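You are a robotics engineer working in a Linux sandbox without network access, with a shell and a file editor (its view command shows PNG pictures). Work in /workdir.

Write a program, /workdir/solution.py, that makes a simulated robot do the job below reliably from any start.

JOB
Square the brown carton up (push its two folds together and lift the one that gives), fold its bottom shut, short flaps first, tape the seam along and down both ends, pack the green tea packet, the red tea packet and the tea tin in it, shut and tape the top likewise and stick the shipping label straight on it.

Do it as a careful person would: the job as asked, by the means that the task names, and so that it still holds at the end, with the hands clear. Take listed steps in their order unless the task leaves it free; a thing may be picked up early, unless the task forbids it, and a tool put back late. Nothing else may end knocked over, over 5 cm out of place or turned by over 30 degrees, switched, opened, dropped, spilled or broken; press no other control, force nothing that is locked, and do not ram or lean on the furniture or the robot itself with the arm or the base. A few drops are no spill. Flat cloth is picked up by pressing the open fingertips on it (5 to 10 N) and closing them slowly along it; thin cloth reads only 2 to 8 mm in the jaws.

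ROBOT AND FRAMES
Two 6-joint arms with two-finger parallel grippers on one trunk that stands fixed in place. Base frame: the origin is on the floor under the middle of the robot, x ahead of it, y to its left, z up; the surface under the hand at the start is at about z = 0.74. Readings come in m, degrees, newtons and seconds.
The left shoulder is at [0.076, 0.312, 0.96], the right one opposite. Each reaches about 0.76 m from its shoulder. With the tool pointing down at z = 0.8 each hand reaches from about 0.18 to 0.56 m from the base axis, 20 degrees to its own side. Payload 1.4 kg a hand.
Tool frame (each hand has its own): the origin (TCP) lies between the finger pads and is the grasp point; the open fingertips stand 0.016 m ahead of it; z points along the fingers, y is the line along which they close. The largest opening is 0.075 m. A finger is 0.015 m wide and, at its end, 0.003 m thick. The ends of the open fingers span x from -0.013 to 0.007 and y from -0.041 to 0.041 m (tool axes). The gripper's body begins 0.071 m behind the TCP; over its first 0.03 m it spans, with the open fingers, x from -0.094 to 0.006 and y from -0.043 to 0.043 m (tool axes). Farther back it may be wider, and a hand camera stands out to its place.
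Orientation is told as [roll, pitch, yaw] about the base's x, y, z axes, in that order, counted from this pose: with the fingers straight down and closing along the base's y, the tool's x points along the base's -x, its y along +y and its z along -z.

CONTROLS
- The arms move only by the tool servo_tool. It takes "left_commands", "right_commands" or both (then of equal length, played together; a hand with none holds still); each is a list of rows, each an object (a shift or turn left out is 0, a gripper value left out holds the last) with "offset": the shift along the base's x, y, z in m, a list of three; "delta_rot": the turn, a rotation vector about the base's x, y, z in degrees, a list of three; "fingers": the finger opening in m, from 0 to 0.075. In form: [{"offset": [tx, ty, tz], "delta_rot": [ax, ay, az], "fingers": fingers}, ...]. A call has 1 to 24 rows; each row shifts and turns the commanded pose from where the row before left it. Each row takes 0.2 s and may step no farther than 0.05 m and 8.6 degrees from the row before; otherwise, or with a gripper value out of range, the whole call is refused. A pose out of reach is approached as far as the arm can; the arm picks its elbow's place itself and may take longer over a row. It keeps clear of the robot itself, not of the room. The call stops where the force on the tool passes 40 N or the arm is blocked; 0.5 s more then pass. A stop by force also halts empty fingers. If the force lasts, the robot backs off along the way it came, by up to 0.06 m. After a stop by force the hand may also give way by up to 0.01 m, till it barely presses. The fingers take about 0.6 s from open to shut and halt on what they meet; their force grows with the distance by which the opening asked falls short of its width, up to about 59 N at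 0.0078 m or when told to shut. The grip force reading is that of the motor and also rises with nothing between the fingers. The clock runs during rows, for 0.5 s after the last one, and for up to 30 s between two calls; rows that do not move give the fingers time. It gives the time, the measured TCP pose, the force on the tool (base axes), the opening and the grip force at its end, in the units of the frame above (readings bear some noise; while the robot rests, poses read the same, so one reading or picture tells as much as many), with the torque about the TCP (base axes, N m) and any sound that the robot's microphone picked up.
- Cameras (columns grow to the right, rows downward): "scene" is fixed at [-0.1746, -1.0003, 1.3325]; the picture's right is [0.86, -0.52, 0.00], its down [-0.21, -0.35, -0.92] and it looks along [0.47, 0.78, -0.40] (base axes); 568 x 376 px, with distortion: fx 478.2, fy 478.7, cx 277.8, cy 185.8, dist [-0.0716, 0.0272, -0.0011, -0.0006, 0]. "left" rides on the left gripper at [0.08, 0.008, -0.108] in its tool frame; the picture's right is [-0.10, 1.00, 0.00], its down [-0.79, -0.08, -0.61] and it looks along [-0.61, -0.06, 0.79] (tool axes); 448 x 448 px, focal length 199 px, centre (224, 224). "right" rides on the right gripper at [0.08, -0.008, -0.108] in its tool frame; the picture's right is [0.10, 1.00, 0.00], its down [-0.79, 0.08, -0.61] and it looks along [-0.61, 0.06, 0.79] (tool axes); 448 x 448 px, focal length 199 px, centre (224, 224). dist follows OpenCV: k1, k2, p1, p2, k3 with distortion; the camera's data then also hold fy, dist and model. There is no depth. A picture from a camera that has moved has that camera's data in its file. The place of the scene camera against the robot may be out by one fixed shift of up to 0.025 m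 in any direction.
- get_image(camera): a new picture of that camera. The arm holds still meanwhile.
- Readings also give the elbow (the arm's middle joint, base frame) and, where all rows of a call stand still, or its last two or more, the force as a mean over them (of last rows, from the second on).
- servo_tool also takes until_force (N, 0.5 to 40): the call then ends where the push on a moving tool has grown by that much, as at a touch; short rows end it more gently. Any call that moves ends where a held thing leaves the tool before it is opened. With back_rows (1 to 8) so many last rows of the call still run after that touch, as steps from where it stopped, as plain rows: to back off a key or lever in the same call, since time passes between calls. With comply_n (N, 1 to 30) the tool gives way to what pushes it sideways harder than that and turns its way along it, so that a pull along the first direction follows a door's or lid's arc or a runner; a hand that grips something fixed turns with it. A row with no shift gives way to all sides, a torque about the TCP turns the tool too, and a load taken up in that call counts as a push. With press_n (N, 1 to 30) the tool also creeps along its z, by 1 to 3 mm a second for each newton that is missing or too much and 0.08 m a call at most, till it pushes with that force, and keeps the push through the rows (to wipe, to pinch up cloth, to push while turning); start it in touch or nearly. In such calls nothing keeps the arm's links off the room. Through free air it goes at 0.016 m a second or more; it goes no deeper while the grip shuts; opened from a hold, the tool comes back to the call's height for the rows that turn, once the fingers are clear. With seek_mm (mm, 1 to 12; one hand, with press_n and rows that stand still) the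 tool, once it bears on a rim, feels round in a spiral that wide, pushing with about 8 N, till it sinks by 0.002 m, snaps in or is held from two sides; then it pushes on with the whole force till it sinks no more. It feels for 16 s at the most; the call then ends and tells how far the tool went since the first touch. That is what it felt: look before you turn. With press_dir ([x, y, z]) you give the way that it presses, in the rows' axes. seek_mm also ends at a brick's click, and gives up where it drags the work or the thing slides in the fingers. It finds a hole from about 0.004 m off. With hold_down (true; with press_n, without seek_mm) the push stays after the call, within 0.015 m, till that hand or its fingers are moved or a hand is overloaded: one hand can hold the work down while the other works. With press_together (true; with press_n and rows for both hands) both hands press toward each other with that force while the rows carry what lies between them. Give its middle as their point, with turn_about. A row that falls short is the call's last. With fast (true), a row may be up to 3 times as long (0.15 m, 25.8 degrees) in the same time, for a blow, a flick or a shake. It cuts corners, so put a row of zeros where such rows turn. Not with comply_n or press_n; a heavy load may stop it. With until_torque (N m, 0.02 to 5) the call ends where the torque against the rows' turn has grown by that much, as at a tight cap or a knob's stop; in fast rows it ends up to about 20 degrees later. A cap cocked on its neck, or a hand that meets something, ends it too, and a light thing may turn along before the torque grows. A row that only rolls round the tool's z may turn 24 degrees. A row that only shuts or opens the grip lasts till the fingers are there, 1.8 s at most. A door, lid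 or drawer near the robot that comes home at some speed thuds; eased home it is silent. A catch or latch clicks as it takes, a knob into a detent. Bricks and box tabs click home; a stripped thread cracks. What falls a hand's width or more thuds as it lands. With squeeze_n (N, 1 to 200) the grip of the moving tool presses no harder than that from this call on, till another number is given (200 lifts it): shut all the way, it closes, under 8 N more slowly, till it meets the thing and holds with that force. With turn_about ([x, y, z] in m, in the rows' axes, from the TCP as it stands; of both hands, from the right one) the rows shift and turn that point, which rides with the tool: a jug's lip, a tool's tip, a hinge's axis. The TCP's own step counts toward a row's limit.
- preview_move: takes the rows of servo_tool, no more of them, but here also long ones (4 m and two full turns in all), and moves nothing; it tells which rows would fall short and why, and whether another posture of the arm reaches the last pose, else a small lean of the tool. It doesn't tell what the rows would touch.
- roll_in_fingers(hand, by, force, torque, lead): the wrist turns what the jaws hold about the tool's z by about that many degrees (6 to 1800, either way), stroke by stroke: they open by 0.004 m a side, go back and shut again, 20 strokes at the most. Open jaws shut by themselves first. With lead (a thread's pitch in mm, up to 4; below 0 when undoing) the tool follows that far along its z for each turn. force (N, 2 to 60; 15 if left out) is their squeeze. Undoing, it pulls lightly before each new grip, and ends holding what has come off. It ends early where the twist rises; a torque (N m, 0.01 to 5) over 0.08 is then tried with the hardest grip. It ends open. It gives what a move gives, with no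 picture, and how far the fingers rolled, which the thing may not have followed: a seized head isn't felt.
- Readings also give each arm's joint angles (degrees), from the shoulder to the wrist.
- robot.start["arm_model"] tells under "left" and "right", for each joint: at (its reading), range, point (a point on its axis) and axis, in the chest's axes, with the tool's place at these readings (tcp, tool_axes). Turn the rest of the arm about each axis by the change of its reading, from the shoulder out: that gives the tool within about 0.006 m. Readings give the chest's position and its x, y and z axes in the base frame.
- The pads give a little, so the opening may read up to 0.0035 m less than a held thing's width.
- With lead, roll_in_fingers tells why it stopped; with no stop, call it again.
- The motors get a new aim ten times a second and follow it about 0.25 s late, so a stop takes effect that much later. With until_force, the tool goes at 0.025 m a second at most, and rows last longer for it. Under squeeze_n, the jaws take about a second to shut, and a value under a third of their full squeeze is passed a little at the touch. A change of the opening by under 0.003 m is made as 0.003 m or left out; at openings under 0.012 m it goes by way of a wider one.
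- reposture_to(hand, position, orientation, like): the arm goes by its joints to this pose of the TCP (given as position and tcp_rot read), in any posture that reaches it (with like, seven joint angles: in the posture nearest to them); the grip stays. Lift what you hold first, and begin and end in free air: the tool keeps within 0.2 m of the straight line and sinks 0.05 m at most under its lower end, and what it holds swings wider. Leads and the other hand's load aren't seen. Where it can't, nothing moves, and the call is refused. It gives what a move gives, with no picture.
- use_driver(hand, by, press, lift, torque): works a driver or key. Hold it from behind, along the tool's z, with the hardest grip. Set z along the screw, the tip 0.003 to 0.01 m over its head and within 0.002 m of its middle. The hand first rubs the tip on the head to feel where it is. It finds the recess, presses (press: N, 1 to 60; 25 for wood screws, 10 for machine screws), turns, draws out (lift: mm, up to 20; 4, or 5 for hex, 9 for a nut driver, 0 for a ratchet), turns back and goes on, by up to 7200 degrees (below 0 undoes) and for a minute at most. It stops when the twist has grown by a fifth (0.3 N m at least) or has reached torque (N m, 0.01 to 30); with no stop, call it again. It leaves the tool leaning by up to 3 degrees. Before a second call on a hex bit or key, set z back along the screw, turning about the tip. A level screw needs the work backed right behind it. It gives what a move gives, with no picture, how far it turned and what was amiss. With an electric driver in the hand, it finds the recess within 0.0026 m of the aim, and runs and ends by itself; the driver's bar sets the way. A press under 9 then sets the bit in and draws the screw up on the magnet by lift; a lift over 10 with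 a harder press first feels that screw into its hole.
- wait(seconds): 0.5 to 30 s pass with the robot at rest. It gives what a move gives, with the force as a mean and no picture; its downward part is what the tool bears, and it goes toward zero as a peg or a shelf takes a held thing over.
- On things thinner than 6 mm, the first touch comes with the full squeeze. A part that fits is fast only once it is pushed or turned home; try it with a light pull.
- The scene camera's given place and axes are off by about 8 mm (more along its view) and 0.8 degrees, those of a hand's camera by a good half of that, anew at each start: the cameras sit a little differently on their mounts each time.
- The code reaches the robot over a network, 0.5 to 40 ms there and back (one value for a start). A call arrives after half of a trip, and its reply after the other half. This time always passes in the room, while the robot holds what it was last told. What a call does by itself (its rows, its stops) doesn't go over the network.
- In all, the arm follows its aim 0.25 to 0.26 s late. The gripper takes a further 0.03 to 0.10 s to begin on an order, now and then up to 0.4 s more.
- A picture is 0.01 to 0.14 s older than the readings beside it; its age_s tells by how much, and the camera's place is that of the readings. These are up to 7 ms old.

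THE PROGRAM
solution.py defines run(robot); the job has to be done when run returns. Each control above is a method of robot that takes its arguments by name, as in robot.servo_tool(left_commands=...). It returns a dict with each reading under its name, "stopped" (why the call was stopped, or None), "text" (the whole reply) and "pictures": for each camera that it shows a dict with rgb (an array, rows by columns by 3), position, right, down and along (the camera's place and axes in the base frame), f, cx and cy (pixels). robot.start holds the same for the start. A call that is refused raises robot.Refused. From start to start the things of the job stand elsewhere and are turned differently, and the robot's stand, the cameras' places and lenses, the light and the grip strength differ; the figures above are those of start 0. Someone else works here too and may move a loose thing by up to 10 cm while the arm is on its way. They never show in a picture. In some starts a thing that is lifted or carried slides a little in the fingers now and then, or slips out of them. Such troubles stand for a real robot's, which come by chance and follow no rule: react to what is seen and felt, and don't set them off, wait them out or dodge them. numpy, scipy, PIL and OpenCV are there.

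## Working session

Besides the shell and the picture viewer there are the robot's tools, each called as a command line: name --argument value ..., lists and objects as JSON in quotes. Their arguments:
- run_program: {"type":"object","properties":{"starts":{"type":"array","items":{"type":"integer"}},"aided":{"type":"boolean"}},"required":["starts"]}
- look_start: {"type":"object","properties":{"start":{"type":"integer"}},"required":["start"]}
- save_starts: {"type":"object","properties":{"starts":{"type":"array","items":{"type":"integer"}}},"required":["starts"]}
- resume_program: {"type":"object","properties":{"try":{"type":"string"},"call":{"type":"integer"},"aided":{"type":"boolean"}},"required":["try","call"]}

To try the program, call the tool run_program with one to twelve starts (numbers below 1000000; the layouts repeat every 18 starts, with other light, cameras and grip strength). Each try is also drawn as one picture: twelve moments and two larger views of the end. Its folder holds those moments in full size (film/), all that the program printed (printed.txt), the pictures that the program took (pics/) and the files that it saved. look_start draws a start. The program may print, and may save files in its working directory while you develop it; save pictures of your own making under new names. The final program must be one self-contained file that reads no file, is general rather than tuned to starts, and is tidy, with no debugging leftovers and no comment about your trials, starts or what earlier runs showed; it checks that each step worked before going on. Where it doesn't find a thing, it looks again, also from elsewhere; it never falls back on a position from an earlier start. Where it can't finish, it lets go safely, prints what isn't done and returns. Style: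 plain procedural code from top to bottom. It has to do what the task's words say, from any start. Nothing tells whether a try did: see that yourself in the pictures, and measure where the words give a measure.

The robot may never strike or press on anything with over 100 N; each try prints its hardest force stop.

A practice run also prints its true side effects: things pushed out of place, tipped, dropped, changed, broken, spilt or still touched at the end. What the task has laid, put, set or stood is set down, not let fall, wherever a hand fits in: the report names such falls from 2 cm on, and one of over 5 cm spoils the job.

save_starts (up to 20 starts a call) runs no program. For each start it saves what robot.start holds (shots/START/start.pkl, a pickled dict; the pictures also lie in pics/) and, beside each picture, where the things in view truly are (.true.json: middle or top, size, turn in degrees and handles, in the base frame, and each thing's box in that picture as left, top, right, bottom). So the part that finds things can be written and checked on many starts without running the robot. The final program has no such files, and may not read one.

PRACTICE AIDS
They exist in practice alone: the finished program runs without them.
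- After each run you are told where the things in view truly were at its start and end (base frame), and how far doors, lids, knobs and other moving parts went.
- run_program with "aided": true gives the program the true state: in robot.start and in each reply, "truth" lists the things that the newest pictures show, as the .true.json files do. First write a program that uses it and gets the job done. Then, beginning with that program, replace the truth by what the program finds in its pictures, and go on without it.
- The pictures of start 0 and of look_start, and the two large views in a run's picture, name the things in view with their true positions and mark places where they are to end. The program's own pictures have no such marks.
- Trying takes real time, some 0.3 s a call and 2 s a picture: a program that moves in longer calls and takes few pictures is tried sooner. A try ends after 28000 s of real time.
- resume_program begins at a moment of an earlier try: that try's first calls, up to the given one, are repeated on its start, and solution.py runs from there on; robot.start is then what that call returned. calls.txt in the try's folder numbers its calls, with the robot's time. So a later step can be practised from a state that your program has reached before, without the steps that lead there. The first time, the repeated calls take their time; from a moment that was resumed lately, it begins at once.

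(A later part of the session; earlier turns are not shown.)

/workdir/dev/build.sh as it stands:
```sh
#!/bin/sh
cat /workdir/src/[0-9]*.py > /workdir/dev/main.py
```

```bash
cd /workdir && cat src/7_fold.py src/9_run.py
```

```text
# ---------------------------------------------------------------- turning and folding the carton

def pinching(state, hold, gap, push, lean, rise=0):
    """The shut fingertips of both hands are at the same point of the two short walls."""
    axes, moment = axes_of(state), dict(carton=state)
    for hand, side in SIDES.items():
        point = state[:3] + axes @ (hold + side * np.array([LENGTH / 2 + CARD + gap, -0.003, 0])) + rise * Z
        moment[hand] = Aim(point, turn(lean * axes[:, 0]) @ pointing(90, state[YAW] - 90 - side * 35, 0), -side * push * axes[:, 0], 0)
    return moment


def carrying(goal, hold, push):
    """The moments of taking the carton to a new state. Held off its middle, it swings a quarter turn."""
    start = S.things["carton"].copy()
    goal = np.r_[goal[:WALLS], start[WALLS:]]
    shares = np.linspace(0, 1, 7)[1:]
    states = [resting("carton", start + share * (goal - start)) for share in shares]
    first, last = (state[:3] + axes_of(state) @ hold for state in (start, goal))
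    swings = goal[ROLL] != start[ROLL]
    top = np.r_[last[:2], max(state[2] + (axes_of(state) @ hold)[2] for state in states) + (0.015 if swings else 0.003)]
    moments = [pinching(start, hold, 0.05, 0, 45, 0.1), pinching(start, hold, 0.018, 0, 35), pinching(start, hold, 0, push, 35)]
    for share, state in zip(shares, states):
        state[:3] = first + share * (top - first) - axes_of(state) @ hold
        moments.append(pinching(state, hold, 0, push, 35 + 35 * swings * share))
    lean = 35 + 35 * swings
    return moments + [pinching(goal, hold, 0, push, lean, 0.005 * swings), pinching(goal, hold, 0.025, 0, lean, 0.005 * swings),
                      pinching(goal, hold, 0.055, 0, 45, 0.08)]


def carry(goal, hold, push):
    swings = goal[ROLL] != S.things["carton"][ROLL]
    _, beside, pinch, *way, down, loose, away = approach(lambda: carrying(goal, hold, push), dict.fromkeys(SIDES, ANY_WAY))
    move(beside)
    settle(*SIDES)
    move(pinch, step=0.008)
    move(*way, step=0.01)
    trim(SIDES, 0.7, axes_of(goal)[:, 0])
    if swings:
        wait(6)
    move(down, step=0.006)
    move(loose, step=0.008)
    move(away)


def turn_over(roll, place, yaw):
    """Tumbles the carton away from the robot, quarter by quarter, till it has this roll."""
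    for _ in range(6):
        state = S.things["carton"]
        latest = np.ceil(state[ROLL] / 90) * 90
        look("carton", [placed(state, state[YAW], angle) for angle in (latest, latest - 90)])
        state, across = S.things["carton"], carton_axes()[2]
        if state[ROLL] == roll:
            return bring(place, yaw)
        if state[ROLL] == 90 and state[WALLS] < 72:
            square_up()
            continue
        hold = -0.035 * across if state[ROLL] % 180 else -0.05 * across - 0.011 * Z
        carry(placed(place, yaw, state[ROLL] + 90), hold @ axes_of(state), 5)
    raise Trouble("the carton does not turn over")


def astride(state, rise, opening=None):
    """Each hand's fingers reach down on both sides of a short bottom flap."""
    moment = dict(carton=state)
    for hand, flap in zip(SIDES, solids_of("carton", state)[7::3]):
        moment[hand] = Aim(flap.centre + (0.02 + rise) * Z, pointing(45, heading(flap.axes[:, 0]), 0), 0 * Z, opening)
    return moment


def straighten():
    """Takes the skewed standing carton by two flaps and bends it the other way, so that it springs back to square."""
    def plan():
        state, walls = S.things["carton"].copy(), S.things["carton"][WALLS]
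        bent = [skewed(angle, 0.5) for angle in np.linspace(walls, walls + (90 - walls) / SET, 5)[1:]]
        return ([astride(state, rise, 0.04) for rise in (0.075, 0.04, 0)] + [astride(state, 0, 0) for state in bent]
                + [astride(skewed(90, 0.5), 0), astride(skewed(90, 0.5), 0.07, 0.03)])

    _, near, down, *bending, square, away = approach(plan, dict.fromkeys(SIDES, [8 * Y]))
    move(near)
    settle(*SIDES)
    move(down, step=0.01)
    play({hand: [S.joints[hand]] * 6 for hand in SIDES}, dict.fromkeys(SIDES, [0] * 6))
    for moment in bending + bending[-1:] * 2:
        move(moment, step=0.008)
        trim(SIDES, 0.6)
    wait(15)
    S.bias = {hand: 0.3 * bias for hand, bias in S.bias.items()}
    move(square, step=0.008)
    play({hand: [S.joints[hand]] * 4 for hand in SIDES}, dict.fromkeys(SIDES, [0.03] * 4))
    move(away, step=0.015)


def bring(place, yaw):
    """Shifts the standing carton to a place and a turn, unless it is there."""
    for _ in range(6):
        look("carton")
        state = S.things["carton"]
        if abs(state[WALLS] - 90) > 6 and state[BOTTOM[:2]].max() < 15:
            straighten()
        elif np.any(np.abs(state[[0, 1, YAW]] - [*place[:2], yaw]) > [0.018, 0.018, 6]):
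            carry(placed(place, yaw), 0.02 * Z @ axes_of(state), 4 if state[ROLL] == 180 else 6)
        else:
            return
    raise Trouble("the carton does not go to its place")


def upper_flaps():
    """The near and the far long flap, then the short ones."""
    return BOTTOM if S.things["carton"][ROLL] == 180 else TOP[[1, 0, 2, 3]]


def with_flaps(flaps, angle):
    state = S.things["carton"].copy()
    state[flaps] = angle
    return state


def fold(plan, leeway, bearing=None):
    """Folds flaps by a plan, holds them at the deepest and lets them rise again.

    Gives False, with the hands clear, where a flap did not follow."""
    _, beside, *moments = approach(plan, leeway)
    deepest = np.argmax([moment["carton"][upper_flaps()].sum() for moment in moments])
    move(beside)
    settle(*SIDES)
    for moment in moments[:deepest + 1] + [moments[deepest]] * 2:
        move(moment, step=0.012)
        if max(map(lag, SIDES)) > 0.022:
            back_off()
            return False
        for hand in SIDES:
            trim([hand], 0.6, bearing if moment[hand].force.any() else None)
    wait(15)
    S.bias = {hand: 0.5 * bias for hand, bias in S.bias.items()}
    move(*moments[deepest + 1:], step=0.012)
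    return True


def check_flaps(folded, flaps, expected, least):
    look("carton", [with_flaps(flaps, expected * folded)], flaps)
    if not folded or S.things["carton"][flaps].min() < least:
        raise Trouble("a flap stands up again")


def on_short_flaps(angle, reach, gap=0, push=0):
    """Each hand's shut fingertips are on one of the upper short flaps."""
    centre, along, _ = carton_axes()
    moment = dict(carton=with_flaps(upper_flaps()[2:], angle))
    for hand, side in SIDES.items():
        out, normal = side * along, swing(side * along, Z, angle)
        point = centre + SHORT_HINGE * Z + LENGTH / 2 * out + reach * swing(Z, -out, angle) + (0.0045 + gap) * normal
        moment[hand] = Aim(point, turn(-20 * along) @ pointing(32, heading(-out), -side * 10), -push * normal, 0)
    return moment


def fold_short_flaps():
    """Folds the short flaps on into the carton, so that they spring back to nearly level."""
    def plan():
        stages = ([(0, 0.075, 0.05), (0, 0.058, 0.015)] + [(angle, 0.056, 0, min(1 + angle / 12, 4.5)) for angle in range(0, 129, 16)]
                  + [(110, 0.05, 0, 2), (90, 0.05), (70, 0.05), (60, 0.05, 0.02), (0, 0.11, 0.02)])
        return [on_short_flaps(*stage) for stage in stages]

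    if S.attempt:
        bring(S.spot, 90)
    check_flaps(fold(plan, dict.fromkeys(SIDES, [15 * X, 6 * Y, 30 * Z])), upper_flaps()[2:], 80, 65)


def spanning(rise):
    """Each finger of the open right hand is on a short flap."""
    centre, along, across = carton_axes()
    return Aim(centre + 0.022 * across + (SHORT_HINGE + rise) * Z, leaning(along, 0, 18, 0), -3 * Z * (rise < 0), OPEN)


def on_edge(hand, angle, rise=0, back=0):
    """The side of the shut fingers bears down on a long flap's edge, so that the carton keeps its stand.

    Drawn back, their tips are on the flap's face, out of the other flap's way."""
    (centre, along, across), side = carton_axes(), SIDES[hand]
    edge = centre + LONG_HINGE * Z + side * (0.078 * along - (WIDTH + CARD) / 2 * across) + min(FLAP + 0.016 - back, FLAP) * swing(Z, side * across, angle)
    force = np.interp(angle, [0, 15, 35], [1, 2, 0]) * side * across - (np.interp(angle, [25, 66], [9, 5.5]) + 40 * back) * Z
    axes = pointing(76 + 4 * side, heading(across) - 40 * side, 0)
    return Aim(edge + rise * Z + axes @ [-0.008, 0, max(0.016 - back, 0)], axes, force * (rise == 0), 0)


def fold_long_flaps():
    """Folds the near long flap while the right hand keeps the short ones down, which would block it; then the far one."""
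    def moment(near, far, short, left, right):
        return dict(left=left, right=right, carton=with_flaps(upper_flaps(), [near, far, short, short]))

    def angles(first):
        return np.linspace(first, 91, int(91 - first) // 10 + 2)

    def plan():
        near, far = S.things["carton"][upper_flaps()[:2]]
        above, down = (spanning(0.12), spanning(-0.005)) if far < 15 else (on_edge("right", far, 0.04),) * 2
        shut = on_edge("left", 91)
        return ([moment(near, far, 80, on_edge("left", near, 0.04), above),
                 moment(near, far, 80, on_edge("left", near, 0.012), spanning(0.035) if far < 15 else above),
                 moment(near, far, 90, on_edge("left", near, 0.003), down)]
                + [moment(angle, far, 90, on_edge("left", angle), down) for angle in angles(near)]
                + [moment(91, far, 90, shut, right) for right in (above, on_edge("right", far, 0.04), on_edge("right", far, 0.005))]
                + [moment(91, angle, 90, on_edge("left", 91, 0, np.interp(angle, [35, 72], [0, 0.036])), on_edge("right", angle))
                   for angle in angles(far)]
                + [moment(angle, angle, 88, on_edge("left", angle, rise, 0.036), on_edge("right", angle, rise))
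                   for angle, rise in ((70, 0.001), (53, 0.003), (53, 0.05))])

    if S.attempt:
        look("carton", flaps=upper_flaps()[:2])
        bring(S.spot, 90)
    check_flaps(fold(plan, dict.fromkeys(SIDES, [12 * X, 3 * Y]), Z), upper_flaps()[:2], 53, 45)
    S.things["carton"][upper_flaps()[2:]] = 88


# ---------------------------------------------------------------- the job

STEPS = [("find the things", survey),
         ("push the carton's folds together", open_a_little),
         ("square the carton up", square_up),
         ("turn its bottom up", lambda: turn_over(180, S.spot, 90)),
         ("fold the short bottom flaps", fold_short_flaps),
         ("fold the long bottom flaps", fold_long_flaps),
         ("tape the bottom", seal),
         ("turn the carton upright", lambda: turn_over(360, S.packing_spot, PACKING_YAW)),
         *[(f"pack the {name}", lambda name=name: pack(name)) for name in ITEMS],
         ("fold the short top flaps", fold_short_flaps),
         ("fold the long top flaps", fold_long_flaps),
         ("tape the top", seal),
         ("lay the tape gun as it was", lay_gun_as_it_was),
         ("stick the label on", stick_label),
         ("draw the hands back", lambda: [park(hand) for hand in SIDES])]


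def do(name, step):
    """Tries a step up to three times. Tells whether it worked."""
    for S.attempt in range(3):
        try:
            step()
            return True
        except (Trouble, S.robot.Refused) as trouble:
            print(f"Could not {name}: {trouble}.")
            back_off()
    return False


def run(robot):
    begin(robot)
    for k, (name, step) in enumerate(STEPS):
        if not do(name, step):
            for hand, thing in list(S.carried.items()):
                do(f"put the {thing} back", lambda: hand in S.carried and set_down(hand, S.taken_from[thing]))
            do(*STEPS[-1])
            print("Not done:", "; ".join(name for name, _ in STEPS[k:]))
            return
```

```bash
cd /workdir && sh dev/build.sh; ls runs/064_start48/state_* runs/064_start49/state_*; cat src/1_base.py src/2_things.py
```

```text
runs/064_start48/state_108.2_44_1.pkl
runs/064_start48/state_168.5_98_2.pkl
runs/064_start48/state_274.6_138_3.pkl
runs/064_start48/state_354.6_192_4.pkl
runs/064_start48/state_404.4_220_5.pkl
runs/064_start49/state_107.7_44_1.pkl
runs/064_start49/state_164.6_97_2.pkl
runs/064_start49/state_270.5_137_3.pkl
runs/064_start49/state_370.9_208_4.pkl
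runs/064_start49/state_417.7_236_5.pkl
"""Sets a flat carton up, tapes its bottom, packs the tea, tapes its top and labels it.

Lengths are in m, angles in degrees, forces in N, places in the base frame. The things are
found by fitting their edges to the pictures, and the same fit calibrates the arms and the
cameras. The carton's own axes are `along` (its length, to the left), `across` (its width,
away from the robot) and up.
"""
import re
from collections import namedtuple
from functools import lru_cache
from types import SimpleNamespace

import cv2
import numpy as np
from scipy.spatial.transform import Rotation

X, Y, Z = EYE = np.eye(3)
TABLE = 0.74
SIDES = {"left": 1, "right": -1}
OTHER = {"left": "right", "right": "left"}
OPEN = 0.075

S = SimpleNamespace()  # all that is known of the robot and the room

Solid = namedtuple("Solid", "centre axes half colour round", defaults=(None, False))
Aim = namedtuple("Aim", "point axes force opening", defaults=(0 * Z, None))


class Trouble(Exception):
    """A step did not work."""


# ---------------------------------------------------------------- geometry

def unit(vector):
    return vector / np.linalg.norm(vector, axis=-1, keepdims=True)


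def turn(vector):
    """The matrices of rotation vectors."""
    vector = np.radians(vector)
    angle = np.linalg.norm(vector, axis=-1)[..., None, None] / np.pi
    skew = np.cross(EYE, vector[..., None, :])
    return EYE + np.sinc(angle) * skew + np.sinc(angle / 2) ** 2 / 2 * skew @ skew


def turn_between(start, end):
    """The rotation vectors that take one set of axes to another."""
    return Rotation.from_matrix(end @ np.swapaxes(start, -1, -2)).as_rotvec(degrees=True)


def apply(axes, vector):
    return (axes @ np.asarray(vector)[..., None])[..., 0]


def swing(first, second, angle):
    """The direction that lies `angle` from `first`, toward `second`."""
    return np.cos(np.radians(angle)) * first + np.sin(np.radians(angle)) * second


def heading(vector):
    return np.degrees(np.arctan2(vector[..., 1], vector[..., 0]))


def wrap(angle, period=360):
    return (angle + period / 2) % period - period / 2


def pointing(tilt, toward, roll):
    """Tool axes whose fingers lean from straight down toward a heading."""
    return turn(np.multiply.outer(toward, Z)) @ turn(np.multiply.outer(180 - tilt, Y)) @ turn(np.multiply.outer(roll, Z))


def leaning(along, sideways, ahead, twist):
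    """Tool axes that point down and close along a direction, then lean toward it, lean ahead and twist."""
    return turn((heading(along) - 90 + twist) * Z) @ turn((180 - ahead) * Y) @ turn(-sideways * X)


def box(low, high, colour=None):
    low, high = np.array(low, float), np.array(high, float)
    return Solid((low + high) / 2, EYE, tuple((high - low) / 2), colour)


def corners(solids):
    signs = np.array([(x, y, z) for x in (-1, 1) for y in (-1, 1) for z in (-1, 1)])
    return np.vstack([s.centre + (signs * s.half) @ s.axes.T for s in solids])


def clearance(balls, solids):
    """How far each ball (x, y, z, radius) is from the nearest solid."""
    least = np.full(balls.shape[:-1], 1.0)
    for s in solids:
        beyond = np.abs((balls[..., :3] - s.centre) @ s.axes) - s.half
        if s.round:
            beyond[..., 0] = np.linalg.norm(beyond[..., :2] + s.half[0], axis=-1) - s.half[0]
            beyond[..., 1] = -1
        least = np.minimum(least, np.linalg.norm(np.maximum(beyond, 0), axis=-1) + np.minimum(beyond.max(-1), 0))
    return least - balls[..., 3]


def ball_gap(first, second):
    apart = np.linalg.norm(first[..., :, None, :3] - second[..., None, :, :3], axis=-1)
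    return (apart - first[..., :, None, 3] - second[..., None, :, 3]).min((-1, -2))


# ---------------------------------------------------------------- the arms

FEET = {"left": np.array([0.06, 0.3, 0.96]), "right": np.array([0.06, -0.3, 0.96])}
SHOULDER, UPPER_ARM, FOREARM, WRIST, HAND, CRANK, ELBOW_BEND = 0.02, 0.264, 0.2523, 0.074, 0.1663, 0.044, 13.77
LOWEST = np.array([-148, -88, 25, -88, 2, -118])
HIGHEST = np.array([173, 118, 175, 88, 178, 118])
STIFFNESS = np.array([300, 330, 200, 20, 13, 9])  # N m per radian
FRICTION_LAG = np.array([0.05, 0.15, 0.15, 0.6, 0.7, 0.7])
FINGERTIP = np.array([-0.002, 0, 0.016])

# The calibration holds for each arm the errors of its joints (6), of its foot's place (3) and
# lean (2) and of its camera's place (3) and turn (3); then those of the scene camera (3 + 3).
SLOTS = {"left": slice(0, 17), "right": slice(17, 34), "scene": slice(34, 40)}
ARM_DOUBT = [1, 1.2, 1.2, 2.5, 2.5, 2.5] + [0.004] * 3 + [0.4] * 2 + [0.006] * 3 + [0.3] * 3
CALIBRATION_DOUBT = np.array(ARM_DOUBT * 2 + [0.012] * 3 + [0.6] * 3)
NOMINAL = np.zeros(17)


def arm(hand, joints, errors=None):
    """The shoulder, elbow, forearm end and wrist, the TCP and the tool axes at joint readings."""
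    errors = S.calibration[SLOTS[hand]] if errors is None else errors
    yaw, lift, elbow, pitch, side, roll = np.moveaxis(joints + errors[:6], -1, 0)[..., None]
    lean = turn([errors[9], errors[10], 0])
    out, left, up = swing(X, Y, yaw) @ lean.T, swing(Y, -X, yaw) @ lean.T, lean[:, 2]
    pitch = lift + elbow + pitch
    points = [FEET[hand] + errors[6:9] + SHOULDER * out]
    for length, angle in ((UPPER_ARM, lift), (FOREARM, lift + elbow - ELBOW_BEND), (WRIST, pitch)):
        points.append(points[-1] + length * swing(up, out, angle))
    x, y, z = swing(out, -up, pitch), swing(swing(up, out, pitch), left, side), swing(-left, swing(up, out, pitch), side)
    x, y = swing(x, y, roll), swing(y, -x, roll)
    return points, points[-1] + HAND * z + CRANK * x, np.stack([x, y, z], -1)


def solve(hand, tcp, axes, errors=None):
    """The joint readings for tool poses, and the degrees left to the nearest joint limit."""
    errors = S.calibration[SLOTS[hand]] if errors is None else errors
    lean = turn([errors[9], errors[10], 0])
    x, z = axes[..., 0] @ lean, axes[..., 2] @ lean
    wrist = (tcp - FEET[hand] - errors[6:9]) @ lean - HAND * z - CRANK * x
    yaw = heading(wrist)
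    out, left = swing(X, Y, yaw[..., None]), swing(Y, -X, yaw[..., None])
    pitch = np.arctan2((z * out).sum(-1), z[..., 2]) % (2 * np.pi)
    reach = (wrist * out).sum(-1) - SHOULDER - WRIST * np.sin(pitch)
    rise = wrist[..., 2] - WRIST * np.cos(pitch)
    stretch = (reach ** 2 + rise ** 2 - UPPER_ARM ** 2 - FOREARM ** 2) / (2 * UPPER_ARM * FOREARM)
    bend = np.arccos(np.clip(stretch, -1, 1))
    lift = np.degrees(np.arctan2(reach, rise) - np.arctan2(FOREARM * np.sin(bend), UPPER_ARM + FOREARM * np.cos(bend)))
    elbow, pitch = np.degrees(bend) + ELBOW_BEND, np.degrees(pitch)
    unrolled = swing(out, -Z, pitch[..., None])
    roll = np.degrees(np.arctan2((np.cross(unrolled, x) * z).sum(-1), (unrolled * x).sum(-1)))
    side = np.degrees(np.arccos(np.clip(-(z * left).sum(-1), -1, 1)))
    joints = np.stack([yaw, lift, elbow, pitch - lift - elbow, side, roll], -1) - errors[:6]
    spare = np.minimum(joints - LOWEST, HIGHEST - joints).min(-1) - 100 * np.maximum(stretch - 1, 0)
    return joints, spare


def tool_at(hand, joints):
    """The working point and axes: those of the fingertips, or of what the hand carries."""
    _, tcp, axes = arm(hand, joints)
    point, frame = S.tool[hand]
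    return tcp + axes @ point, axes @ frame


def joints_for(hand, points, axes):
    point, frame = S.tool[hand]
    return solve(hand, points - axes @ frame.T @ point, axes @ frame.T)


def reading(hand):
    axes = Rotation.from_euler("xyz", S.reply[hand + "_tcp_rot"], degrees=True).as_matrix() * [-1, 1, -1]
    return np.array(S.reply[hand + "_position"]), axes


def read_joints(hand):
    return solve(hand, *reading(hand), NOMINAL)[0]


def where(hand):
    return tool_at(hand, read_joints(hand))


TIP_BALLS = 6  # the first balls of a hand are the ends of its fingers


def hand_balls(opening):
    finger = [(-0.002, 0.002, 0.010, 0.006), (-0.006, 0.003, -0.003, 0.010), (-0.013, 0.005, -0.022, 0.014),
              (-0.004, 0.009, -0.052, 0.015), (-0.035, 0.009, -0.055, 0.015)]
    balls = [(x, side * (opening / 2 + y), z, radius) for x, y, z, radius in finger for side in (-1, 1)]
    balls += [(x, y, -0.087, 0.02) for x in (-0.075, -0.044, -0.013) for y in (-0.025, 0.025)]
    balls += [(-0.044, 0, z, 0.035) for z in (-0.12, -0.155, -0.19)]
    balls += [(x, 0, -0.115, radius) for x, radius in ((0.015, 0.012), (0.05, 0.012), (0.086, 0.019))]
    return np.array(balls)


def arm_balls(hand, joints, opening=None):
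    """Balls that cover the hand, the arm and what the hand carries."""
    points, tcp, axes = arm(hand, joints)
    local = np.vstack([hand_balls(S.opening[hand] if opening is None else opening), S.load[hand]])
    centres = [tcp[..., None, :] + local[:, :3] @ np.swapaxes(axes, -1, -2)]
    radii = list(local[:, 3])
    for start, end, count, radius in zip(points, points[1:], (4, 5, 2), (0.045, 0.042, 0.04)):
        share = np.linspace(0, 1, count + 1)[1:, None]
        centres.append(start[..., None, :] + share * (end - start)[..., None, :])
        radii += [radius] * count
    centres = np.concatenate(centres, -2)
    return np.concatenate([centres, np.broadcast_to(radii, centres.shape[:-1])[..., None]], -1)


def arms_gap(first, second):
    """The gap between two arms' balls. The robot keeps a gripper's body farther off the other arm and its elbow."""
    gap = ball_gap(first, second)
    for body, links in ((first[..., 14:16, :], second), (second[..., 14:16, :], first)):
        gap = np.minimum(gap, np.minimum(ball_gap(body, links[..., -11:, :]) - 0.075, ball_gap(body, links[..., -8:-7, :]) - 0.11))
    return gap


# ---------------------------------------------------------------- the things

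# A thing's state begins with its place and its roll, pitch and yaw. The carton's goes on with
# the angle between its walls and with the angles of its flaps (0 is open, 90 is shut).
ROLL, YAW, WALLS = 3, 5, 6
BOTTOM, TOP = np.arange(7, 11), np.arange(11, 15)  # two long flaps, then two short ones
LENGTH, WIDTH, LONG_HINGE, SHORT_HINGE, FLAP, CARD = 0.21, 0.15, 0.0505, 0.047, 0.075, 0.0033
BOARD_TOP = TABLE + 0.008
GUN_HEIGHT = BOARD_TOP + 0.029
ITEMS = ("green tea packet", "red tea packet", "tea tin")
GRIPPED = {"green tea packet": 0.051, "red tea packet": 0.051, "tea tin": 0.049, "tape gun": 0.021, "label": 0}  # the fingers' gap


def disc(x, y, low, high, radius, colour):
    return Solid(np.array([x, y, (low + high) / 2]), EYE, (radius, radius, (high - low) / 2), colour, True)


SHAPES = {
    "green tea packet": [box((-0.0475, -0.026, 0), (0.0475, 0.026, 0.04), "green")],
    "red tea packet": [box((-0.0475, -0.026, 0), (0.0475, 0.026, 0.04), "red")],
    "tea tin": [disc(0, 0, 0, 0.041, 0.025, "yellow")],
    "feeder": [box((-0.023, -0.059, 0), (0.084, 0.059, 0.0735), "black"), box((-0.057, -0.038, 0.0735), (0.057, 0.038, 0.0755), "white")],
    "label": [box((-0.057, -0.038, -0.0005), (0.057, 0.038, 0.0005), "white")],
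    "tea board": [box((-0.165, -0.11, 0), (0.165, 0.11, 0.008), "card")],
    "gun board": [box((-0.165, -0.1, 0), (0.165, 0.1, 0.008), "card")],
    "tape gun": [box((-0.29, 0.0255, -0.019), (-0.166, 0.0465, 0.0155), "red"),  # the handle; the roller is the origin
                 disc(-0.1055, 0.0608, -0.022, 0.0245, 0.0536, "tape"),
                 disc(-0.1055, 0.0608, 0.021, 0.0259, 0.0368, "red"),
                 disc(0, 0, -0.024, 0.025, 0.012, None)],
}
ROBOT_BODY = [box((-0.07, -0.4, 0.76), (0.17, 0.4, 0.852)), box((-0.06, -0.03, 0.852), (0, 0.03, 1.5))]


def carton_plates(state):
    """Each wall followed by its bottom and top flap: front, back, left, right."""
    short, outward = swing(-X, Y, state[WALLS]), swing(Y, X, state[WALLS])
    walls = [(-WIDTH / 2 * short, X, -Y, LENGTH, LONG_HINGE), (WIDTH / 2 * short, X, Y, LENGTH, LONG_HINGE),
             (LENGTH / 2 * X, short, outward, WIDTH, SHORT_HINGE), (-LENGTH / 2 * X, short, -outward, WIDTH, SHORT_HINGE)]
    plates = []
    for (middle, along, out, length, hinge), bottom, top in zip(walls, state[BOTTOM], state[TOP]):
        middle = middle + CARD / 2 * out
        plates.append(Solid(middle, np.array([along, out, Z]).T, (length / 2, CARD / 2, hinge), "card"))
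        for up, angle in ((-Z, bottom), (Z, top)):
            reach = swing(up, -out, angle)
            plates.append(Solid(middle + hinge * up + FLAP / 2 * reach, np.array([along, swing(out, up, angle), reach]).T,
                                (length / 2 - 0.003, CARD / 2, FLAP / 2), "card"))
    return plates


def axes_of(state):
    return turn(state[YAW] * Z) @ turn(state[4] * Y) @ turn(state[ROLL] * X)


def state_of(point, axes):
    return np.r_[point, Rotation.from_matrix(axes).as_euler("xyz", degrees=True)]


def solids_of(name, state=None):
    state = S.things[name] if state is None else state
    axes = axes_of(state)
    shape = carton_plates(state) if name == "carton" else SHAPES[name]
    return [s._replace(centre=state[:3] + axes @ s.centre, axes=axes @ s.axes) for s in shape]


def resting(name, state):
    """The state raised or lowered till the thing stands on the table."""
    state = state.copy()
    state[2] += TABLE - corners(solids_of(name, state))[:, 2].min()
    return state


def all_solids(without=()):
    return [s for name in S.things if name not in without for s in solids_of(name)]


@lru_cache(None)
def rim(half, is_round):
    """Points on the edges of a box or a disc, each with the edge's direction."""
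    if is_round:
        angles = np.linspace(0, 360, int(half[0] * 700), endpoint=False)[:, None]
        return np.vstack([np.hstack([half[0] * swing(X, Y, angles) + up * half[2] * Z, swing(Y, -X, angles)]) for up in (-1, 1)])
    rows = []
    for axis in range(3):
        count = int(half[axis] / 0.005)
        for first, second in ((-1, -1), (-1, 1), (1, -1), (1, 1)):
            rows += [np.r_[np.roll([(2 * k + 1) / count - 1, first, second], axis) * half, EYE[axis]] for k in range(count)]
    return np.array(rows)


def outline(solids):
    rims = [rim(s.half, s.round) for s in solids]
    return (np.vstack([s.centre + r[:, :3] @ s.axes.T for s, r in zip(solids, rims)]),
            np.vstack([r[:, 3:] @ s.axes.T for s, r in zip(solids, rims)]))


def hidden(eye, points, solids):
    """Which points lie behind or in one of the solids."""
    covered = np.zeros(len(points), bool)
    for s in solids:
        start, ray, half = (eye - s.centre) @ s.axes, (points - eye) @ s.axes + 1e-12, np.array(s.half) - 0.0004
        first, second = (-half - start) / ray, (half - start) / ray
        enter, leave = np.minimum(first, second), np.maximum(first, second)
        if s.round:
            square = (ray[:, :2] ** 2).sum(1)
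            nearest = -ray[:, :2] @ start[:2] / square
            chord = np.sqrt(np.maximum(nearest ** 2 - (start[:2] @ start[:2] - half[0] ** 2) / square, 0))
            enter[:, 0], leave[:, 0] = nearest - chord, nearest + chord
        covered |= enter.max(1) < np.minimum(leave.min(1), 1)
    return covered
```

resume_program --try "064_start48" --call 220 --aided true

```text
start 48: the program ran to its end; ended at 562 s after 145 calls; force stops 0; side effects: none; picture: runs/065_start48/film.png
truly, at the start (base frame, m): brown carton middle [0.446, -0.209, 0.742], turned -84.0 degrees; tea packet middle [0.32, 0.141, 0.768], turned -86.0 degrees; brown carton inside top [0.401, -0.213, 0.818], turned -84.0 degrees; tea packet middle [0.33, -0.021, 0.768], turned -86.0 degrees; tea tin middle [0.325, 0.06, 0.768], turned -86.0 degrees; shipping label middle [0.495, 0.07, 0.823], turned -86.0 degrees; parts board middle [0.425, 0.066, 0.744], turned -86.0 degrees; label feeder middle [0.521, 0.072, 0.785], turned -86.0 degrees; brown carton left bottom flap middle [0.358, -0.187, 0.748], turned to 0.0 degrees (shut 90.0, open 0.0); brown carton front bottom flap middle [0.357, -0.218, 0.742], turned to 0.0 degrees (shut 90.0, open 0.0); tea towel middle [0.429, 0.296, 0.768], its own corners [[0.437, 0.395, 0.749], [0.537, 0.352, 0.745], [0.493, 0.296, 0.775], [0.313, 0.304, 0.745]], 17% lying open; brown carton left wall middle [0.442, -0.179, 0.748], turned to 2.0 degrees (shut 90.0, open 0.0); washing tub middle [0.446, 0.315, 0.77], turned -90.0 degrees; brown carton back bottom flap middle [0.373, -0.367, 0.751], turned to 0.0 degrees (shut 90.0, open 0.0); brown carton left top flap middle [0.527, -0.17, 0.748], turned to 0.0 degrees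 (shut 90.0, open 0.0); brown carton right bottom flap middle [0.38, -0.396, 0.744], turned to -0.0 degrees (shut 90.0, open 0.0)
truly, at the end (base frame, m): brown carton middle [0.345, -0.204, 0.866], turned -85.0 degrees; tea packet middle [0.321, 0.141, 0.768], turned -86.0 degrees; brown carton inside top [0.421, -0.197, 0.911], turned -85.0 degrees; tea packet middle [0.331, -0.021, 0.768], turned -86.0 degrees; tea tin middle [0.326, 0.06, 0.768], turned -86.0 degrees; brown carton left bottom flap middle [0.415, -0.129, 0.915], turned to 87.5 degrees (shut 90.0, open 0.0); brown carton back bottom flap middle [0.476, -0.193, 0.948], turned to 35.2 degrees (shut 90.0, open 0.0); brown carton right bottom flap middle [0.428, -0.266, 0.915], turned to 86.9 degrees (shut 90.0, open 0.0); brown carton front bottom flap middle [0.375, -0.201, 0.94], turned to 52.7 degrees (shut 90.0, open 0.0); brown carton right wall middle [0.431, -0.304, 0.866], turned to 89.5 degrees (shut 90.0, open 0.0); brown carton back wall middle [0.498, -0.191, 0.866], turned to 90.5 degrees (shut 90.0, open 0.0); brown carton right top flap middle [0.431, -0.304, 0.782], turned to 0.0 degrees (shut 90.0, open 0.0); brown carton front top flap middle [0.346, -0.204, 0.778], turned to 1.4 degrees (shut 90.0, open 0.0); leaflet middle [0.722, -0.244, 0.873], turned -90.0 degrees; parts board middle [0.425, 0.066, 0.744], turned -86.0 degrees; red tape gun middle [0.454, -0.595, 0.777], turned 0.0 degrees
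truly, parts that move: brown carton left bottom flap turns from 90 (shut) to 0 (open) degrees: 0 at the start, -1.3 to 135.7 on the way, 87.5 at the end; brown carton front bottom flap turns from 90 (shut) to 0 (open) degrees: 0 at the start, 0 to 90.6 on the way, 52.7 at the end; brown carton left wall turns from 90 (shut) to 0 (open) degrees: 2 at the start, 2 to 135.1 on the way, 89.5 at the end; brown carton back bottom flap turns from 90 (shut) to 0 (open) degrees: 0 at the start, -2.3 to 66 on the way, 35.2 at the end; brown carton left top flap turns from 90 (shut) to 0 (open) degrees: 0 at the start, 0 to 0 on the way, -0 at the end; brown carton right bottom flap turns from 90 (shut) to 0 (open) degrees: -0 at the start, -0.5 to 130.4 on the way, 86.9 at the end; brown carton back wall turns from 90 (shut) to 0 (open) degrees: 178 at the start, 45 to 178 on the way, 90.5 at the end; brown carton front top flap turns from 90 (shut) to 0 (open) degrees: 0 at the start, -4.3 to 8.5 on the way, 1.4 at the end
Could not fold the long bottom flaps: a flap stands up again.
Could not fold the long bottom flaps: a flap stands up again.
Could not fold the long bottom flaps: a flap stands up again.
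```

```bash
cd /workdir; cat runs/065_start48/notes.txt | cut -c1-230; sed -n 1,45p runs/065_start48/log.txt | cut -c1-200
```

```text
[220 404s] resumed /workdir/runs/064_start48/state_404.4_220_5.pkl
[220 404s] === step 5 fold the long bottom flaps
[226 420s]   look carton 0.6 slr 0.47 (424 -203 865) r180 p0 y92.6 w89.2 [0 0 81 79|0 0 0 0] TRUE (432 -204 866) r180 p0 y92.4 w89.0 [0 0 82 79|1 0 nan 0] cpu1
[261 454s]   look carton 0.9 slr 0.45 (396 -210 865) r180 p0 y101.2 w88.4 [51 45 90 90|0 0 0 0] TRUE (403 -210 866) r180 p-0 y101.7 w87.4 [53 49 89 89|3 nan nan 0] cpu3
[261 454s] PRINT Could not fold the long bottom flaps: a flap stands up again.
[266 459s]   look carton 0.9 slr 0.46 (392 -210 865) r180 p0 y98.7 w87.3 [52 34 90 90|0 0 0 0] TRUE (397 -214 866) r180 p0 y98.7 w87.5 [53 34 89 88|2 nan nan 0] cpu1
[270 462s]   look carton 0.8 slr 0.46 (392 -211 865) r180 p0 y99.0 w87.9 [52 34 90 90|0 0 0 0] TRUE (397 -214 866) r180 p0 y98.7 w87.5 [53 34 89 88|2 nan nan 0] cpu1
[276 468s]   look carton 0.6 slr 0.44 (390 -212 865) r180 p0 y98.8 w88.1 [52 34 90 90|0 0 0 0] TRUE (397 -214 866) r180 p-0 y98.7 w87.5 [53 34 89 88|2 nan -0 0] cpu1
[289 480s]   look carton 0.5 slr 0.48 (421 -199 865) r180 p0 y91.6 w88.3 [52 34 90 90|0 0 0 0] TRUE (429 -200 866) r180 p0 y91.7 w87.6 [53 34 89 88|nan nan -0 0] cpu1
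[295 492s]   look carton 0.8 slr 0.48 (421 -198 865) r180 p0 y91.8 w88.1 [52 34 90 90|0 0 0 0] TRUE (429 -200 866) r180 p0 y91.7 w87.6 [53 34 89 88|1 nan nan 0] cpu1
[319 513s]   look carton 1.0 slr 0.39 (385 -191 865) r180 p0 y95.3 w88.1 [54 43 90 90|0 0 0 0] TRUE (392 -193 866) r180 p-0 y96.5 w87.4 [53 48 89 89|3 nan nan 0] cpu3
[319 513s] PRINT Could not fold the long bottom flaps: a flap stands up again.
[324 519s]   look carton 0.9 slr 0.47 (381 -194 865) r180 p0 y93.5 w87.6 [52 35 90 90|0 0 0 0] TRUE (388 -195 866) r180 p0 y93.9 w87.5 [53 35 89 88|2 -1 nan 0] cpu1
[328 521s]   look carton 0.8 slr 0.46 (381 -194 865) r180 p0 y93.9 w88.1 [52 35 90 90|0 0 0 0] TRUE (388 -195 866) r180 p0 y93.9 w87.5 [53 35 89 88|2 -1 nan 0] cpu1
[334 528s]   look carton 0.5 slr 0.47 (381 -194 865) r180 p0 y94.3 w88.2 [52 35 90 90|0 0 0 0] TRUE (388 -195 866) r180 p-0 y93.9 w87.5 [53 35 89 88|2 nan -0 0] cpu1
[347 540s]   look carton 0.5 slr 0.48 (423 -199 865) r180 p0 y90.9 w89.3 [52 35 90 90|0 0 0 0] TRUE (430 -201 866) r180 p-0 y91.0 w89.0 [53 35 88 87|nan nan -0 0] cpu1
[353 551s]   look carton 0.8 slr 0.46 (423 -200 865) r180 p0 y91.0 w90.2 [52 35 90 90|0 0 0 0] TRUE (430 -201 866) r180 p0 y91.0 w89.0 [53 35 88 87|1 nan nan 0] cpu1
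[364 560s]   look carton 0.8 slr 0.43 (415 -196 865) r180 p0 y94.9 w89.7 [51 35 90 90|0 0 0 0] TRUE (421 -198 866) r180 p0 y95.2 w89.5 [53 35 88 87|1 nan nan 0] cpu1
[364 560s] PRINT Could not fold the long bottom flaps: a flap stands up again.
[364 560s] FAILED
[365 560s] end (421 -198 866) r180 p0 y95.2 w89.5 [53 35 88 87|1 nan nan 0]
[220 404s] ## resumed /workdir/runs/064_start48/state_404.4_220_5.pkl
[220 404s] ## === step 5 fold the long bottom flaps
[221 414s] _flaps/fold/approach/travel/follow l e=[ 0  0 -4]/1 F=[ 3 -3  1] g0 (432 -204 866) r180 p-0 y92.4 w89.0 [0 0 82 79|1 nan -0 0]
[222 418s] _flaps/fold/approach/travel/follow r e=[ 2 -1  1]/1 F=[-4 -2 -3] g75 (432 -204 866) r180 p-0 y92.5 w89.0 [0 0 82 79|1 0 -0 nan]
[223 420s] long_flaps/fold/approach/look/wait (432 -204 866) r180 p-0 y92.5 w89.0 [0 0 82 79|1 0 -0 nan]
[224] pic scene
[225] pic left
[226] pic right
[226 420s] ##   look carton 0.6 slr 0.47 (424 -203 865) r180 p0 y92.6 w89.2 [0 0 81 79|0 0 0 0] TRUE (432 -204 866) r180 p0 y92.4 w89.0 [0 0 82 79|1 0 nan 0] cpu1
[227 422s] fold_long_flaps/fold/move l e=[ 1  0 -3]/1 F=[ 0 -1  3] g0 r e=[-4 -1 -2]/1 F=[4 0 1] g75 (432 -204 866) r180 p0 y92.4 w89.0 [0 0 82 79|1 0 nan 0]
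[228 423s] fold_long_flaps/fold/settle/move l e=[ 1  0 -1]/0 F=[-1 -1  1] g0 r e=[3 1 1]/1 F=[5 1 1] g75 (432 -204 866) r180 p0 y92.4 w89.0 [0 0 82 79|1 0 nan 0]
[229 423s] fold_long_flaps/fold/settle/move l e=[-1 -1 -1]/0 F=[ 1 -3 -1] g0 r e=[2 0 0]/1 F=[4 1 1] g75 (432 -204 866) r180 p0 y92.4 w89.0 [0 0 82 79|1 0 nan 0]
[230 424s] fold_long_flaps/fold/settle/move l e=[0 0 1]/0 F=[ 2 -3 -1] g0 r e=[-1  0  0]/0 F=[-4 -1 -2] g75 (432 -204 866) r180 p0 y92.4 w89.0 [0 0 82 79|1 0 nan 0]
[231 426s] fold_long_flaps/fold/move l e=[-1  0  5]/1 F=[0 0 2] g0 r e=[-6 -2 -2]/1 F=[-1 -1  4] g75 (432 -204 866) r180 p0 y92.4 w89.0 [0 0 100 100|1 0 nan 0]
[232 427s] fold_long_flaps/fold/move l e=[1 1 3]/2 F=[-1 -1 10] g0 r e=[-4 -1 -3]/1 F=[-5 -3  2] g75 (434 -204 866) r180 p0 y92.4 w89.1 [1 0 100 101|-1 2 nan 0]
[233 428s] fold_long_flaps/fold/move l e=[2 1 3]/1 F=[-3  2  8] g0 r e=[-1 -1 -3]/1 F=[-6 -1  2] g75 (437 -204 866) r180 p0 y92.4 w89.1 [8 0 101 101|-3 4 nan 0]
[234 428s] fold_long_flaps/fold/move l e=[1 1 4]/0 F=[-4  4  9] g0 r e=[ 2 -1 -3]/0 F=[2 1 4] g75 (439 -204 866) r180 p0 y92.4 w89.1 [14 -0 102 102|-4 6 nan 0]
[235 429s] fold_long_flaps/fold/move l e=[-1 -1  5]/0 F=[-4  4 10] g0 r e=[ 2  0 -4]/0 F=[4 1 2] g75 (439 -204 866) r180 p0 y92.4 w89.2 [22 -0 102 102|-4 6 nan 0]
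[236 430s] fold_long_flaps/fold/move l e=[ 0 -1  6]/0 F=[-2  3  9] g0 r e=[ 1  0 -4]/0 F=[ 0 -1  2] g75 (438 -204 866) r180 p0 y92.4 w89.3 [33 -0 102 102|-4 5 nan 0]
[237 431s] fold_long_flaps/fold/move l e=[ 0 -2  7]/0 F=[-1  2  8] g0 r e=[ 0  0 -4]/0 F=[-3 -1  1] g75 (437 -204 866) r180 p0 y92.3 w89.3 [42 -0 102 102|-3 4 nan 0]
[238 431s] fold_long_flaps/fold/move l e=[ 0 -1  9]/0 F=[-1  1  7] g0 r e=[-1 -1 -4]/0 F=[-2  0  2] g75 (436 -204 866) r180 p0 y92.5 w89.3 [50 -1 102 102|-2 4 nan 0]
[239 432s] fold_long_flaps/fold/move l e=[1 0 6]/1 F=[0 1 6] g0 r e=[-2  0 -3]/0 F=[-3 -1  0] g75 (434 -204 866) r180 p0 y92.8 w88.9 [62 -1 102 102|-0 2 nan 0]
[240 433s] fold_long_flaps/fold/move l e=[0 0 4]/1 F=[ 1 -2  6] g0 r e=[-2  1 -2]/0 F=[3 0 5] g75 (434 -204 866) r180 p0 y93.5 w88.3 [73 -2 101 101|1 1 nan 0]
[241 434s] fold_long_flaps/fold/move l e=[0 2 2]/1 F=[ 2 -2  5] g0 r e=[-1  0 -3]/0 F=[-4 -1  1] g75 (433 -204 867) r180 p0 y93.8 w87.7 [84 -2 101 102|2 -0 nan 0]
[242 434s] fold_long_flaps/fold/move l e=[0 1 4]/0 F=[-1  2  8] g0 r e=[ 1  1 -2]/0 F=[0 0 3] g75 (435 -204 866) r180 p0 y93.8 w87.6 [91 -2 101 101|0 1 nan 0]
[243 437s] fold_long_flaps/fold/move l e=[ 0 -1  5]/1 F=[-1  2  8] g0 r e=[6 2 1]/1 F=[-5 -2 -3] g75 (435 -204 866) r180 p0 y93.8 w87.9 [90 -2 90 90|-0 1 nan 0]
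[244 440s] fold_long_flaps/fold/move l e=[ 0 -1  5]/0 F=[1 2 5] g0 r e=[-2 -2 -3]/1 F=[0 1 2] g0 (436 -204 866) r180 p0 y93.7 w88.0 [90 -2 90 90|-0 2 nan 0]
[245 441s] fold_long_flaps/fold/move l e=[ 0 -1  5]/0 F=[ 2 -2  4] g0 r e=[0 1 2]/1 F=[ 0 -1  2] g0 (435 -205 866) r180 p0 y93.8 w88.0 [90 -2 90 90|0 1 nan 0]
[246 443s] fold_long_flaps/fold/move l e=[ 0 -1  5]/0 F=[ 2 -1  5] g0 r e=[2 0 3]/2 F=[-1  1  8] g0 (435 -205 866) r180 p0 y93.8 w88.0 [90 -2 90 90|1 1 nan 0]
[247 444s] fold_long_flaps/fold/move l e=[-1  0  5]/0 F=[ 1 -3  5] g0 r e=[ 3 -1  4]/1 F=[ 4 -1 10] g0 (433 -205 866) r180 p0 y93.8 w88.0 [90 5 90 90|2 -0 nan 0]
[248 444s] fold_long_flaps/fold/move l e=[-1 -1  5]/0 F=[0 2 6] g0 r e=[ 3 -2  5]/1 F=[6 1 9] g0 (433 -205 866) r180 p0 y93.8 w88.0 [90 13 90 90|2 -1 nan 0]
[249 445s] fold_long_flaps/fold/move l e=[0 1 5]/0 F=[-2  2  5] g0 r e=[ 3 -1  6]/1 F=[ 4 -2  9] g0 (433 -205 866) r180 p0 y93.8 w88.0 [90 22 90 90|2 -1 nan 0]
[250 446s] fold_long_flaps/fold/move l e=[ 0 -1  5]/0 F=[ 3 -4  2] g0 r e=[ 2 -1  7]/1 F=[2 0 8] g0 (433 -205 866) r180 p0 y93.8 w88.0 [90 32 90 90|2 -1 nan 0]
[251 447s] fold_long_flaps/fold/move l e=[0 1 4]/1 F=[ 5 -6  3] g0 r e=[-4  4  6]/2 F=[1 0 7] g0 (429 -198 866) r180 p0 y95.4 w87.4 [90 45 90 90|3 -2 nan 0]
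[252 447s] fold_long_flaps/fold/move l e=[2 2 3]/1 F=[ 5 -6  3] g0 r e=[-10   7  -1]/4 F=[2 2 6] g0 (425 -193 866) r180 p0 y97.3 w87.4 [90 60 90 90|3 -2 nan 0]
[253 448s] fold_long_flaps/fold/move l e=[3 2 3]/1 F=[ 6 -4  2] g0 r e=[-6  7  2]/3 F=[-2  4  8] g0 (421 -192 866) r180 p0 y98.9 w87.4 [90 66 90 90|4 -2 nan 0]
[254 449s] fold_long_flaps/fold/move l e=[4 3 3]/2 F=[ 8 -6  1] g0 r e=[-1  8 11]/3 F=[-6  3 13] g0 (418 -192 866) r180 p0 y101.6 w87.4 [90 66 90 90|3 -1 nan 0]
[255 450s] fold_long_flaps/fold/move l e=[3 2 3]/1 F=[ 7 -5  0] g0 r e=[ 2  7 21]/4 F=[-7  6 18] g0 (418 -191 866) r180 p0 y101.9 w87.4 [90 66 90 90|2 -1 nan 0]
[256 451s] fold_long_flaps/fold/back_off l e=[-19   6  20]/7 F=[ 1  0 -2] g0 r e=[  1 -25  22]/9 F=[ 1  2 -1] g0 (404 -210 866) r180 p-0 y102.0 w87.4 [53 49 89 89|3 -1 nan 0]
[257 453s] fold_long_flaps/fold/back_off l e=[-3  2 50]/1 F=[ 0  0 -2] g0 (403 -210 866) r180 p-0 y101.7 w87.4 [53 49 89 89|3 -1 nan 0]
[258 454s] d_long_flaps/check_flaps/look/wait (403 -210 866) r180 p-0 y101.7 w87.4 [53 49 89 89|3 -1 nan 0]
[259] pic scene
[260] pic left
[261] pic right
[261 454s] ##   look carton 0.9 slr 0.45 (396 -210 865) r180 p0 y101.2 w88.4 [51 45 90 90|0 0 0 0] TRUE (403 -210 866) r180 p-0 y101.7 w87.4 [53 49 89 89|3 nan nan 0] cpu3
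```

View /workdir/runs/065_start48/film.png

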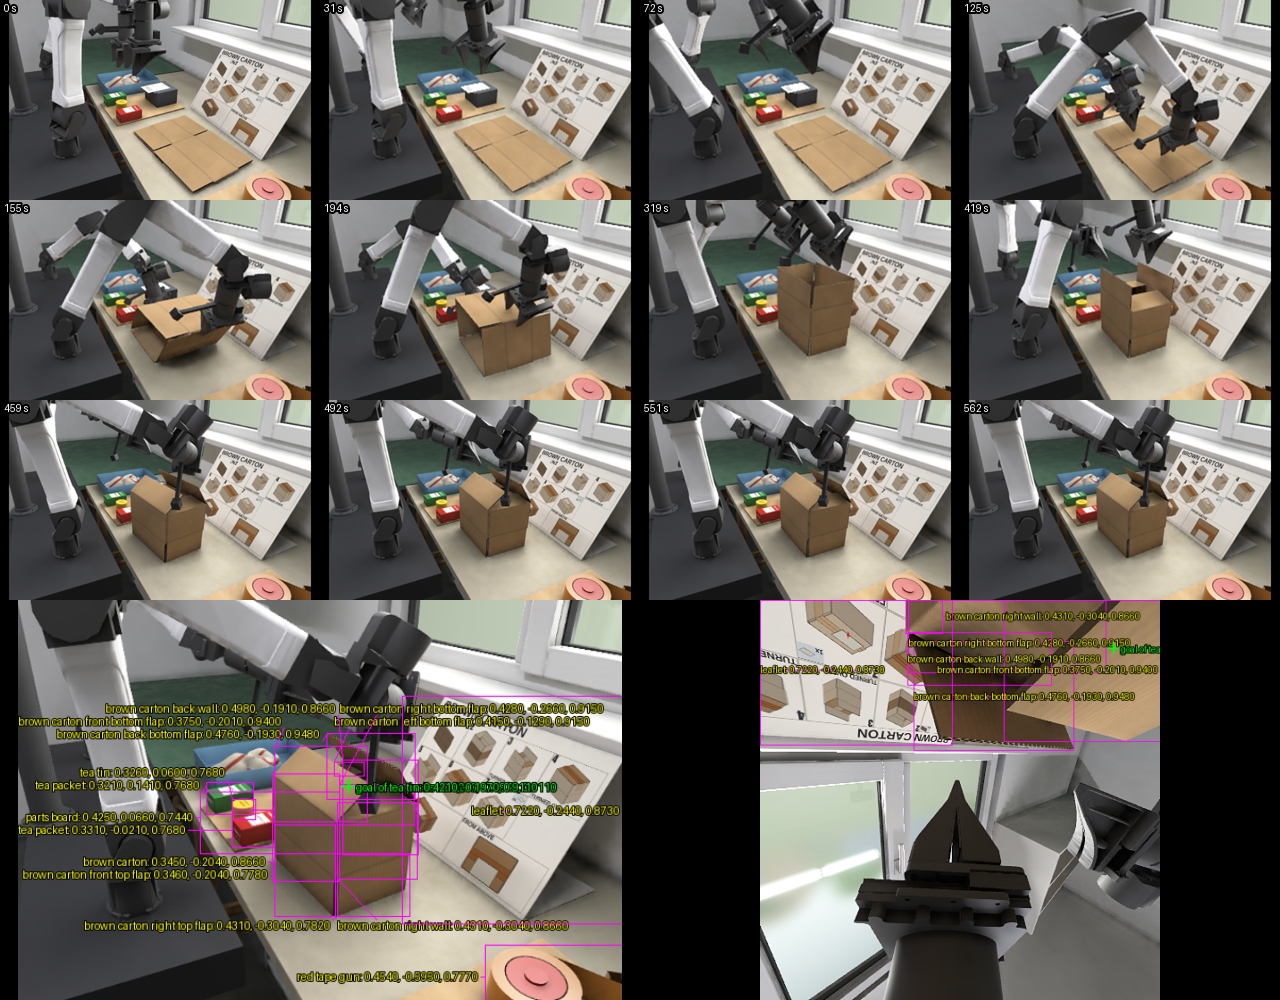

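```bash
cd /workdir && awk '/^def spanning/,/^# -+ (tap|the job)/' dev/main_062.py | head -60; ls runs | grep -c 062; for r in runs/062_start*; do echo $r; grep -n "long\b\|long bottom\|long top" $r/notes.txt | cut -c1-120; done
```

```text
def spanning(rise):
    """Each finger of the open right hand is on a short flap."""
    centre, along, across = carton_axes()
    return Aim(centre + 0.022 * across + (SHORT_HINGE + rise) * Z, leaning(along, 0, 18, 0), -3 * Z * (rise < 0), OPEN)


def on_edge(hand, angle, rise=0, overlap=0.016):
    """The side of the shut fingers bears down on a long flap's edge, so that the carton keeps its stand."""
    (centre, along, across), side = carton_axes(), SIDES[hand]
    edge = centre + LONG_HINGE * Z + side * (0.078 * along - (WIDTH + CARD) / 2 * across) + FLAP * swing(Z, side * across, angle)
    force = np.interp(angle, [0, 15, 35], [1, 2, 0]) * side * across - np.interp(angle, [25, 66], [9, 5.5]) * Z
    axes = pointing(76 + 4 * side, heading(across) - 40 * side, 0)
    return Aim(edge + rise * Z + axes @ [-0.008, 0, overlap], axes, force * (rise == 0), 0)


def fold_long_flaps():
    """Folds the near long flap while the right hand keeps the short ones down, which would block it; then the far one."""
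    def moment(near, far, short, left, right):
        return dict(left=left, right=right, carton=with_flaps(upper_flaps(), [near, far, short, short]))

    def angles(first):
        return np.linspace(first, 91, int(91 - first) // 10 + 2)

    def plan():
        near, far = S.things["carton"][upper_flaps()[:2]]
        above, down = (spanning(0.12), spanning(-0.005)) if far < 15 else (on_edge("right", far, 0.04),) * 2
        shut = on_edge("left", 91, 0, -0.012)
        return ([moment(near, far, 80, on_edge("left", near, 0.04), above),
                 moment(near, far, 80, on_edge("left", near, 0.012), spanning(0.035) if far < 15 else above),
                 moment(near, far, 90, on_edge("left", near, 0.003), down)]
                + [moment(angle, far, 90, on_edge("left", angle), down) for angle in angles(near)]
                + [moment(91, far, 90, shut, right) for right in (down, above, on_edge("right", far, 0.04), on_edge("right", far, 0.005))]
                + [moment(91, angle, 90, shut, on_edge("right", angle)) for angle in angles(far)]
                + [moment(angle, angle, 88, on_edge("left", angle, rise, -0.012), on_edge("right", angle, rise))
                   for angle, rise in ((70, 0.001), (53, 0.003), (53, 0.05))])

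    if S.attempt:
        look("carton", flaps=upper_flaps()[:2])
        bring(S.spot, 90)
    check_flaps(fold(plan, dict.fromkeys(SIDES, [12 * X, 3 * Y]), Z), upper_flaps()[:2], 53, 45)
    S.things["carton"][upper_flaps()[2:]] = 88


# ---------------------------------------------------------------- taking and setting down

def gripping(tip, axes):
    """The tool of a hand whose fingertips and axes are these, in the axes of the thing it holds."""
    return FINGERTIP - axes.T @ tip, axes.T


def over(state, rise=0, opening=None, press=0):
    return Aim(state[:3] + rise * Z, axes_of(state), -press * Z, opening)


def hold(hand, name, squeeze, sag=0):
    """Shuts the fingers on a thing, whose axes are the hand's working axes."""
    grip(hand, 0, squeeze_n=squeeze)
    if abs(grip(hand, 0) - GRIPPED[name]) > 0.005:
        grip(hand, GRIPPED[name] + 0.022, squeeze_n=200)
        raise Trouble(f"the fingers missed the {name}")
10
runs/062_start18
38:[275 438s] === step 5 fold the long bottom flaps
41:[320 505s] PRINT Could not fold the long bottom flaps: a flap stands up again.
48:[381 569s] PRINT Could not fold the long bottom flaps: a flap stands up again.
55:[429 619s] PRINT Could not fold the long bottom flaps: a flap stands up again.
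runs/062_start20
runs/062_start21
23:[199 368s] === step 5 fold the long bottom flaps
runs/062_start22
runs/062_start25
21:[209 354s] === step 5 fold the long bottom flaps
runs/062_start28
21:[211 356s] === step 5 fold the long bottom flaps
runs/062_start31
19:[192 338s] === step 5 fold the long bottom flaps
22:[238 404s] PRINT Could not fold the long bottom flaps: a flap stands up again.
29:[298 472s] PRINT Could not fold the long bottom flaps: a flap stands up again.
36:[345 522s] PRINT Could not fold the long bottom flaps: a flap stands up again.
runs/062_start32
19:[192 348s] === step 5 fold the long bottom flaps
runs/062_start34
runs/062_start35
```

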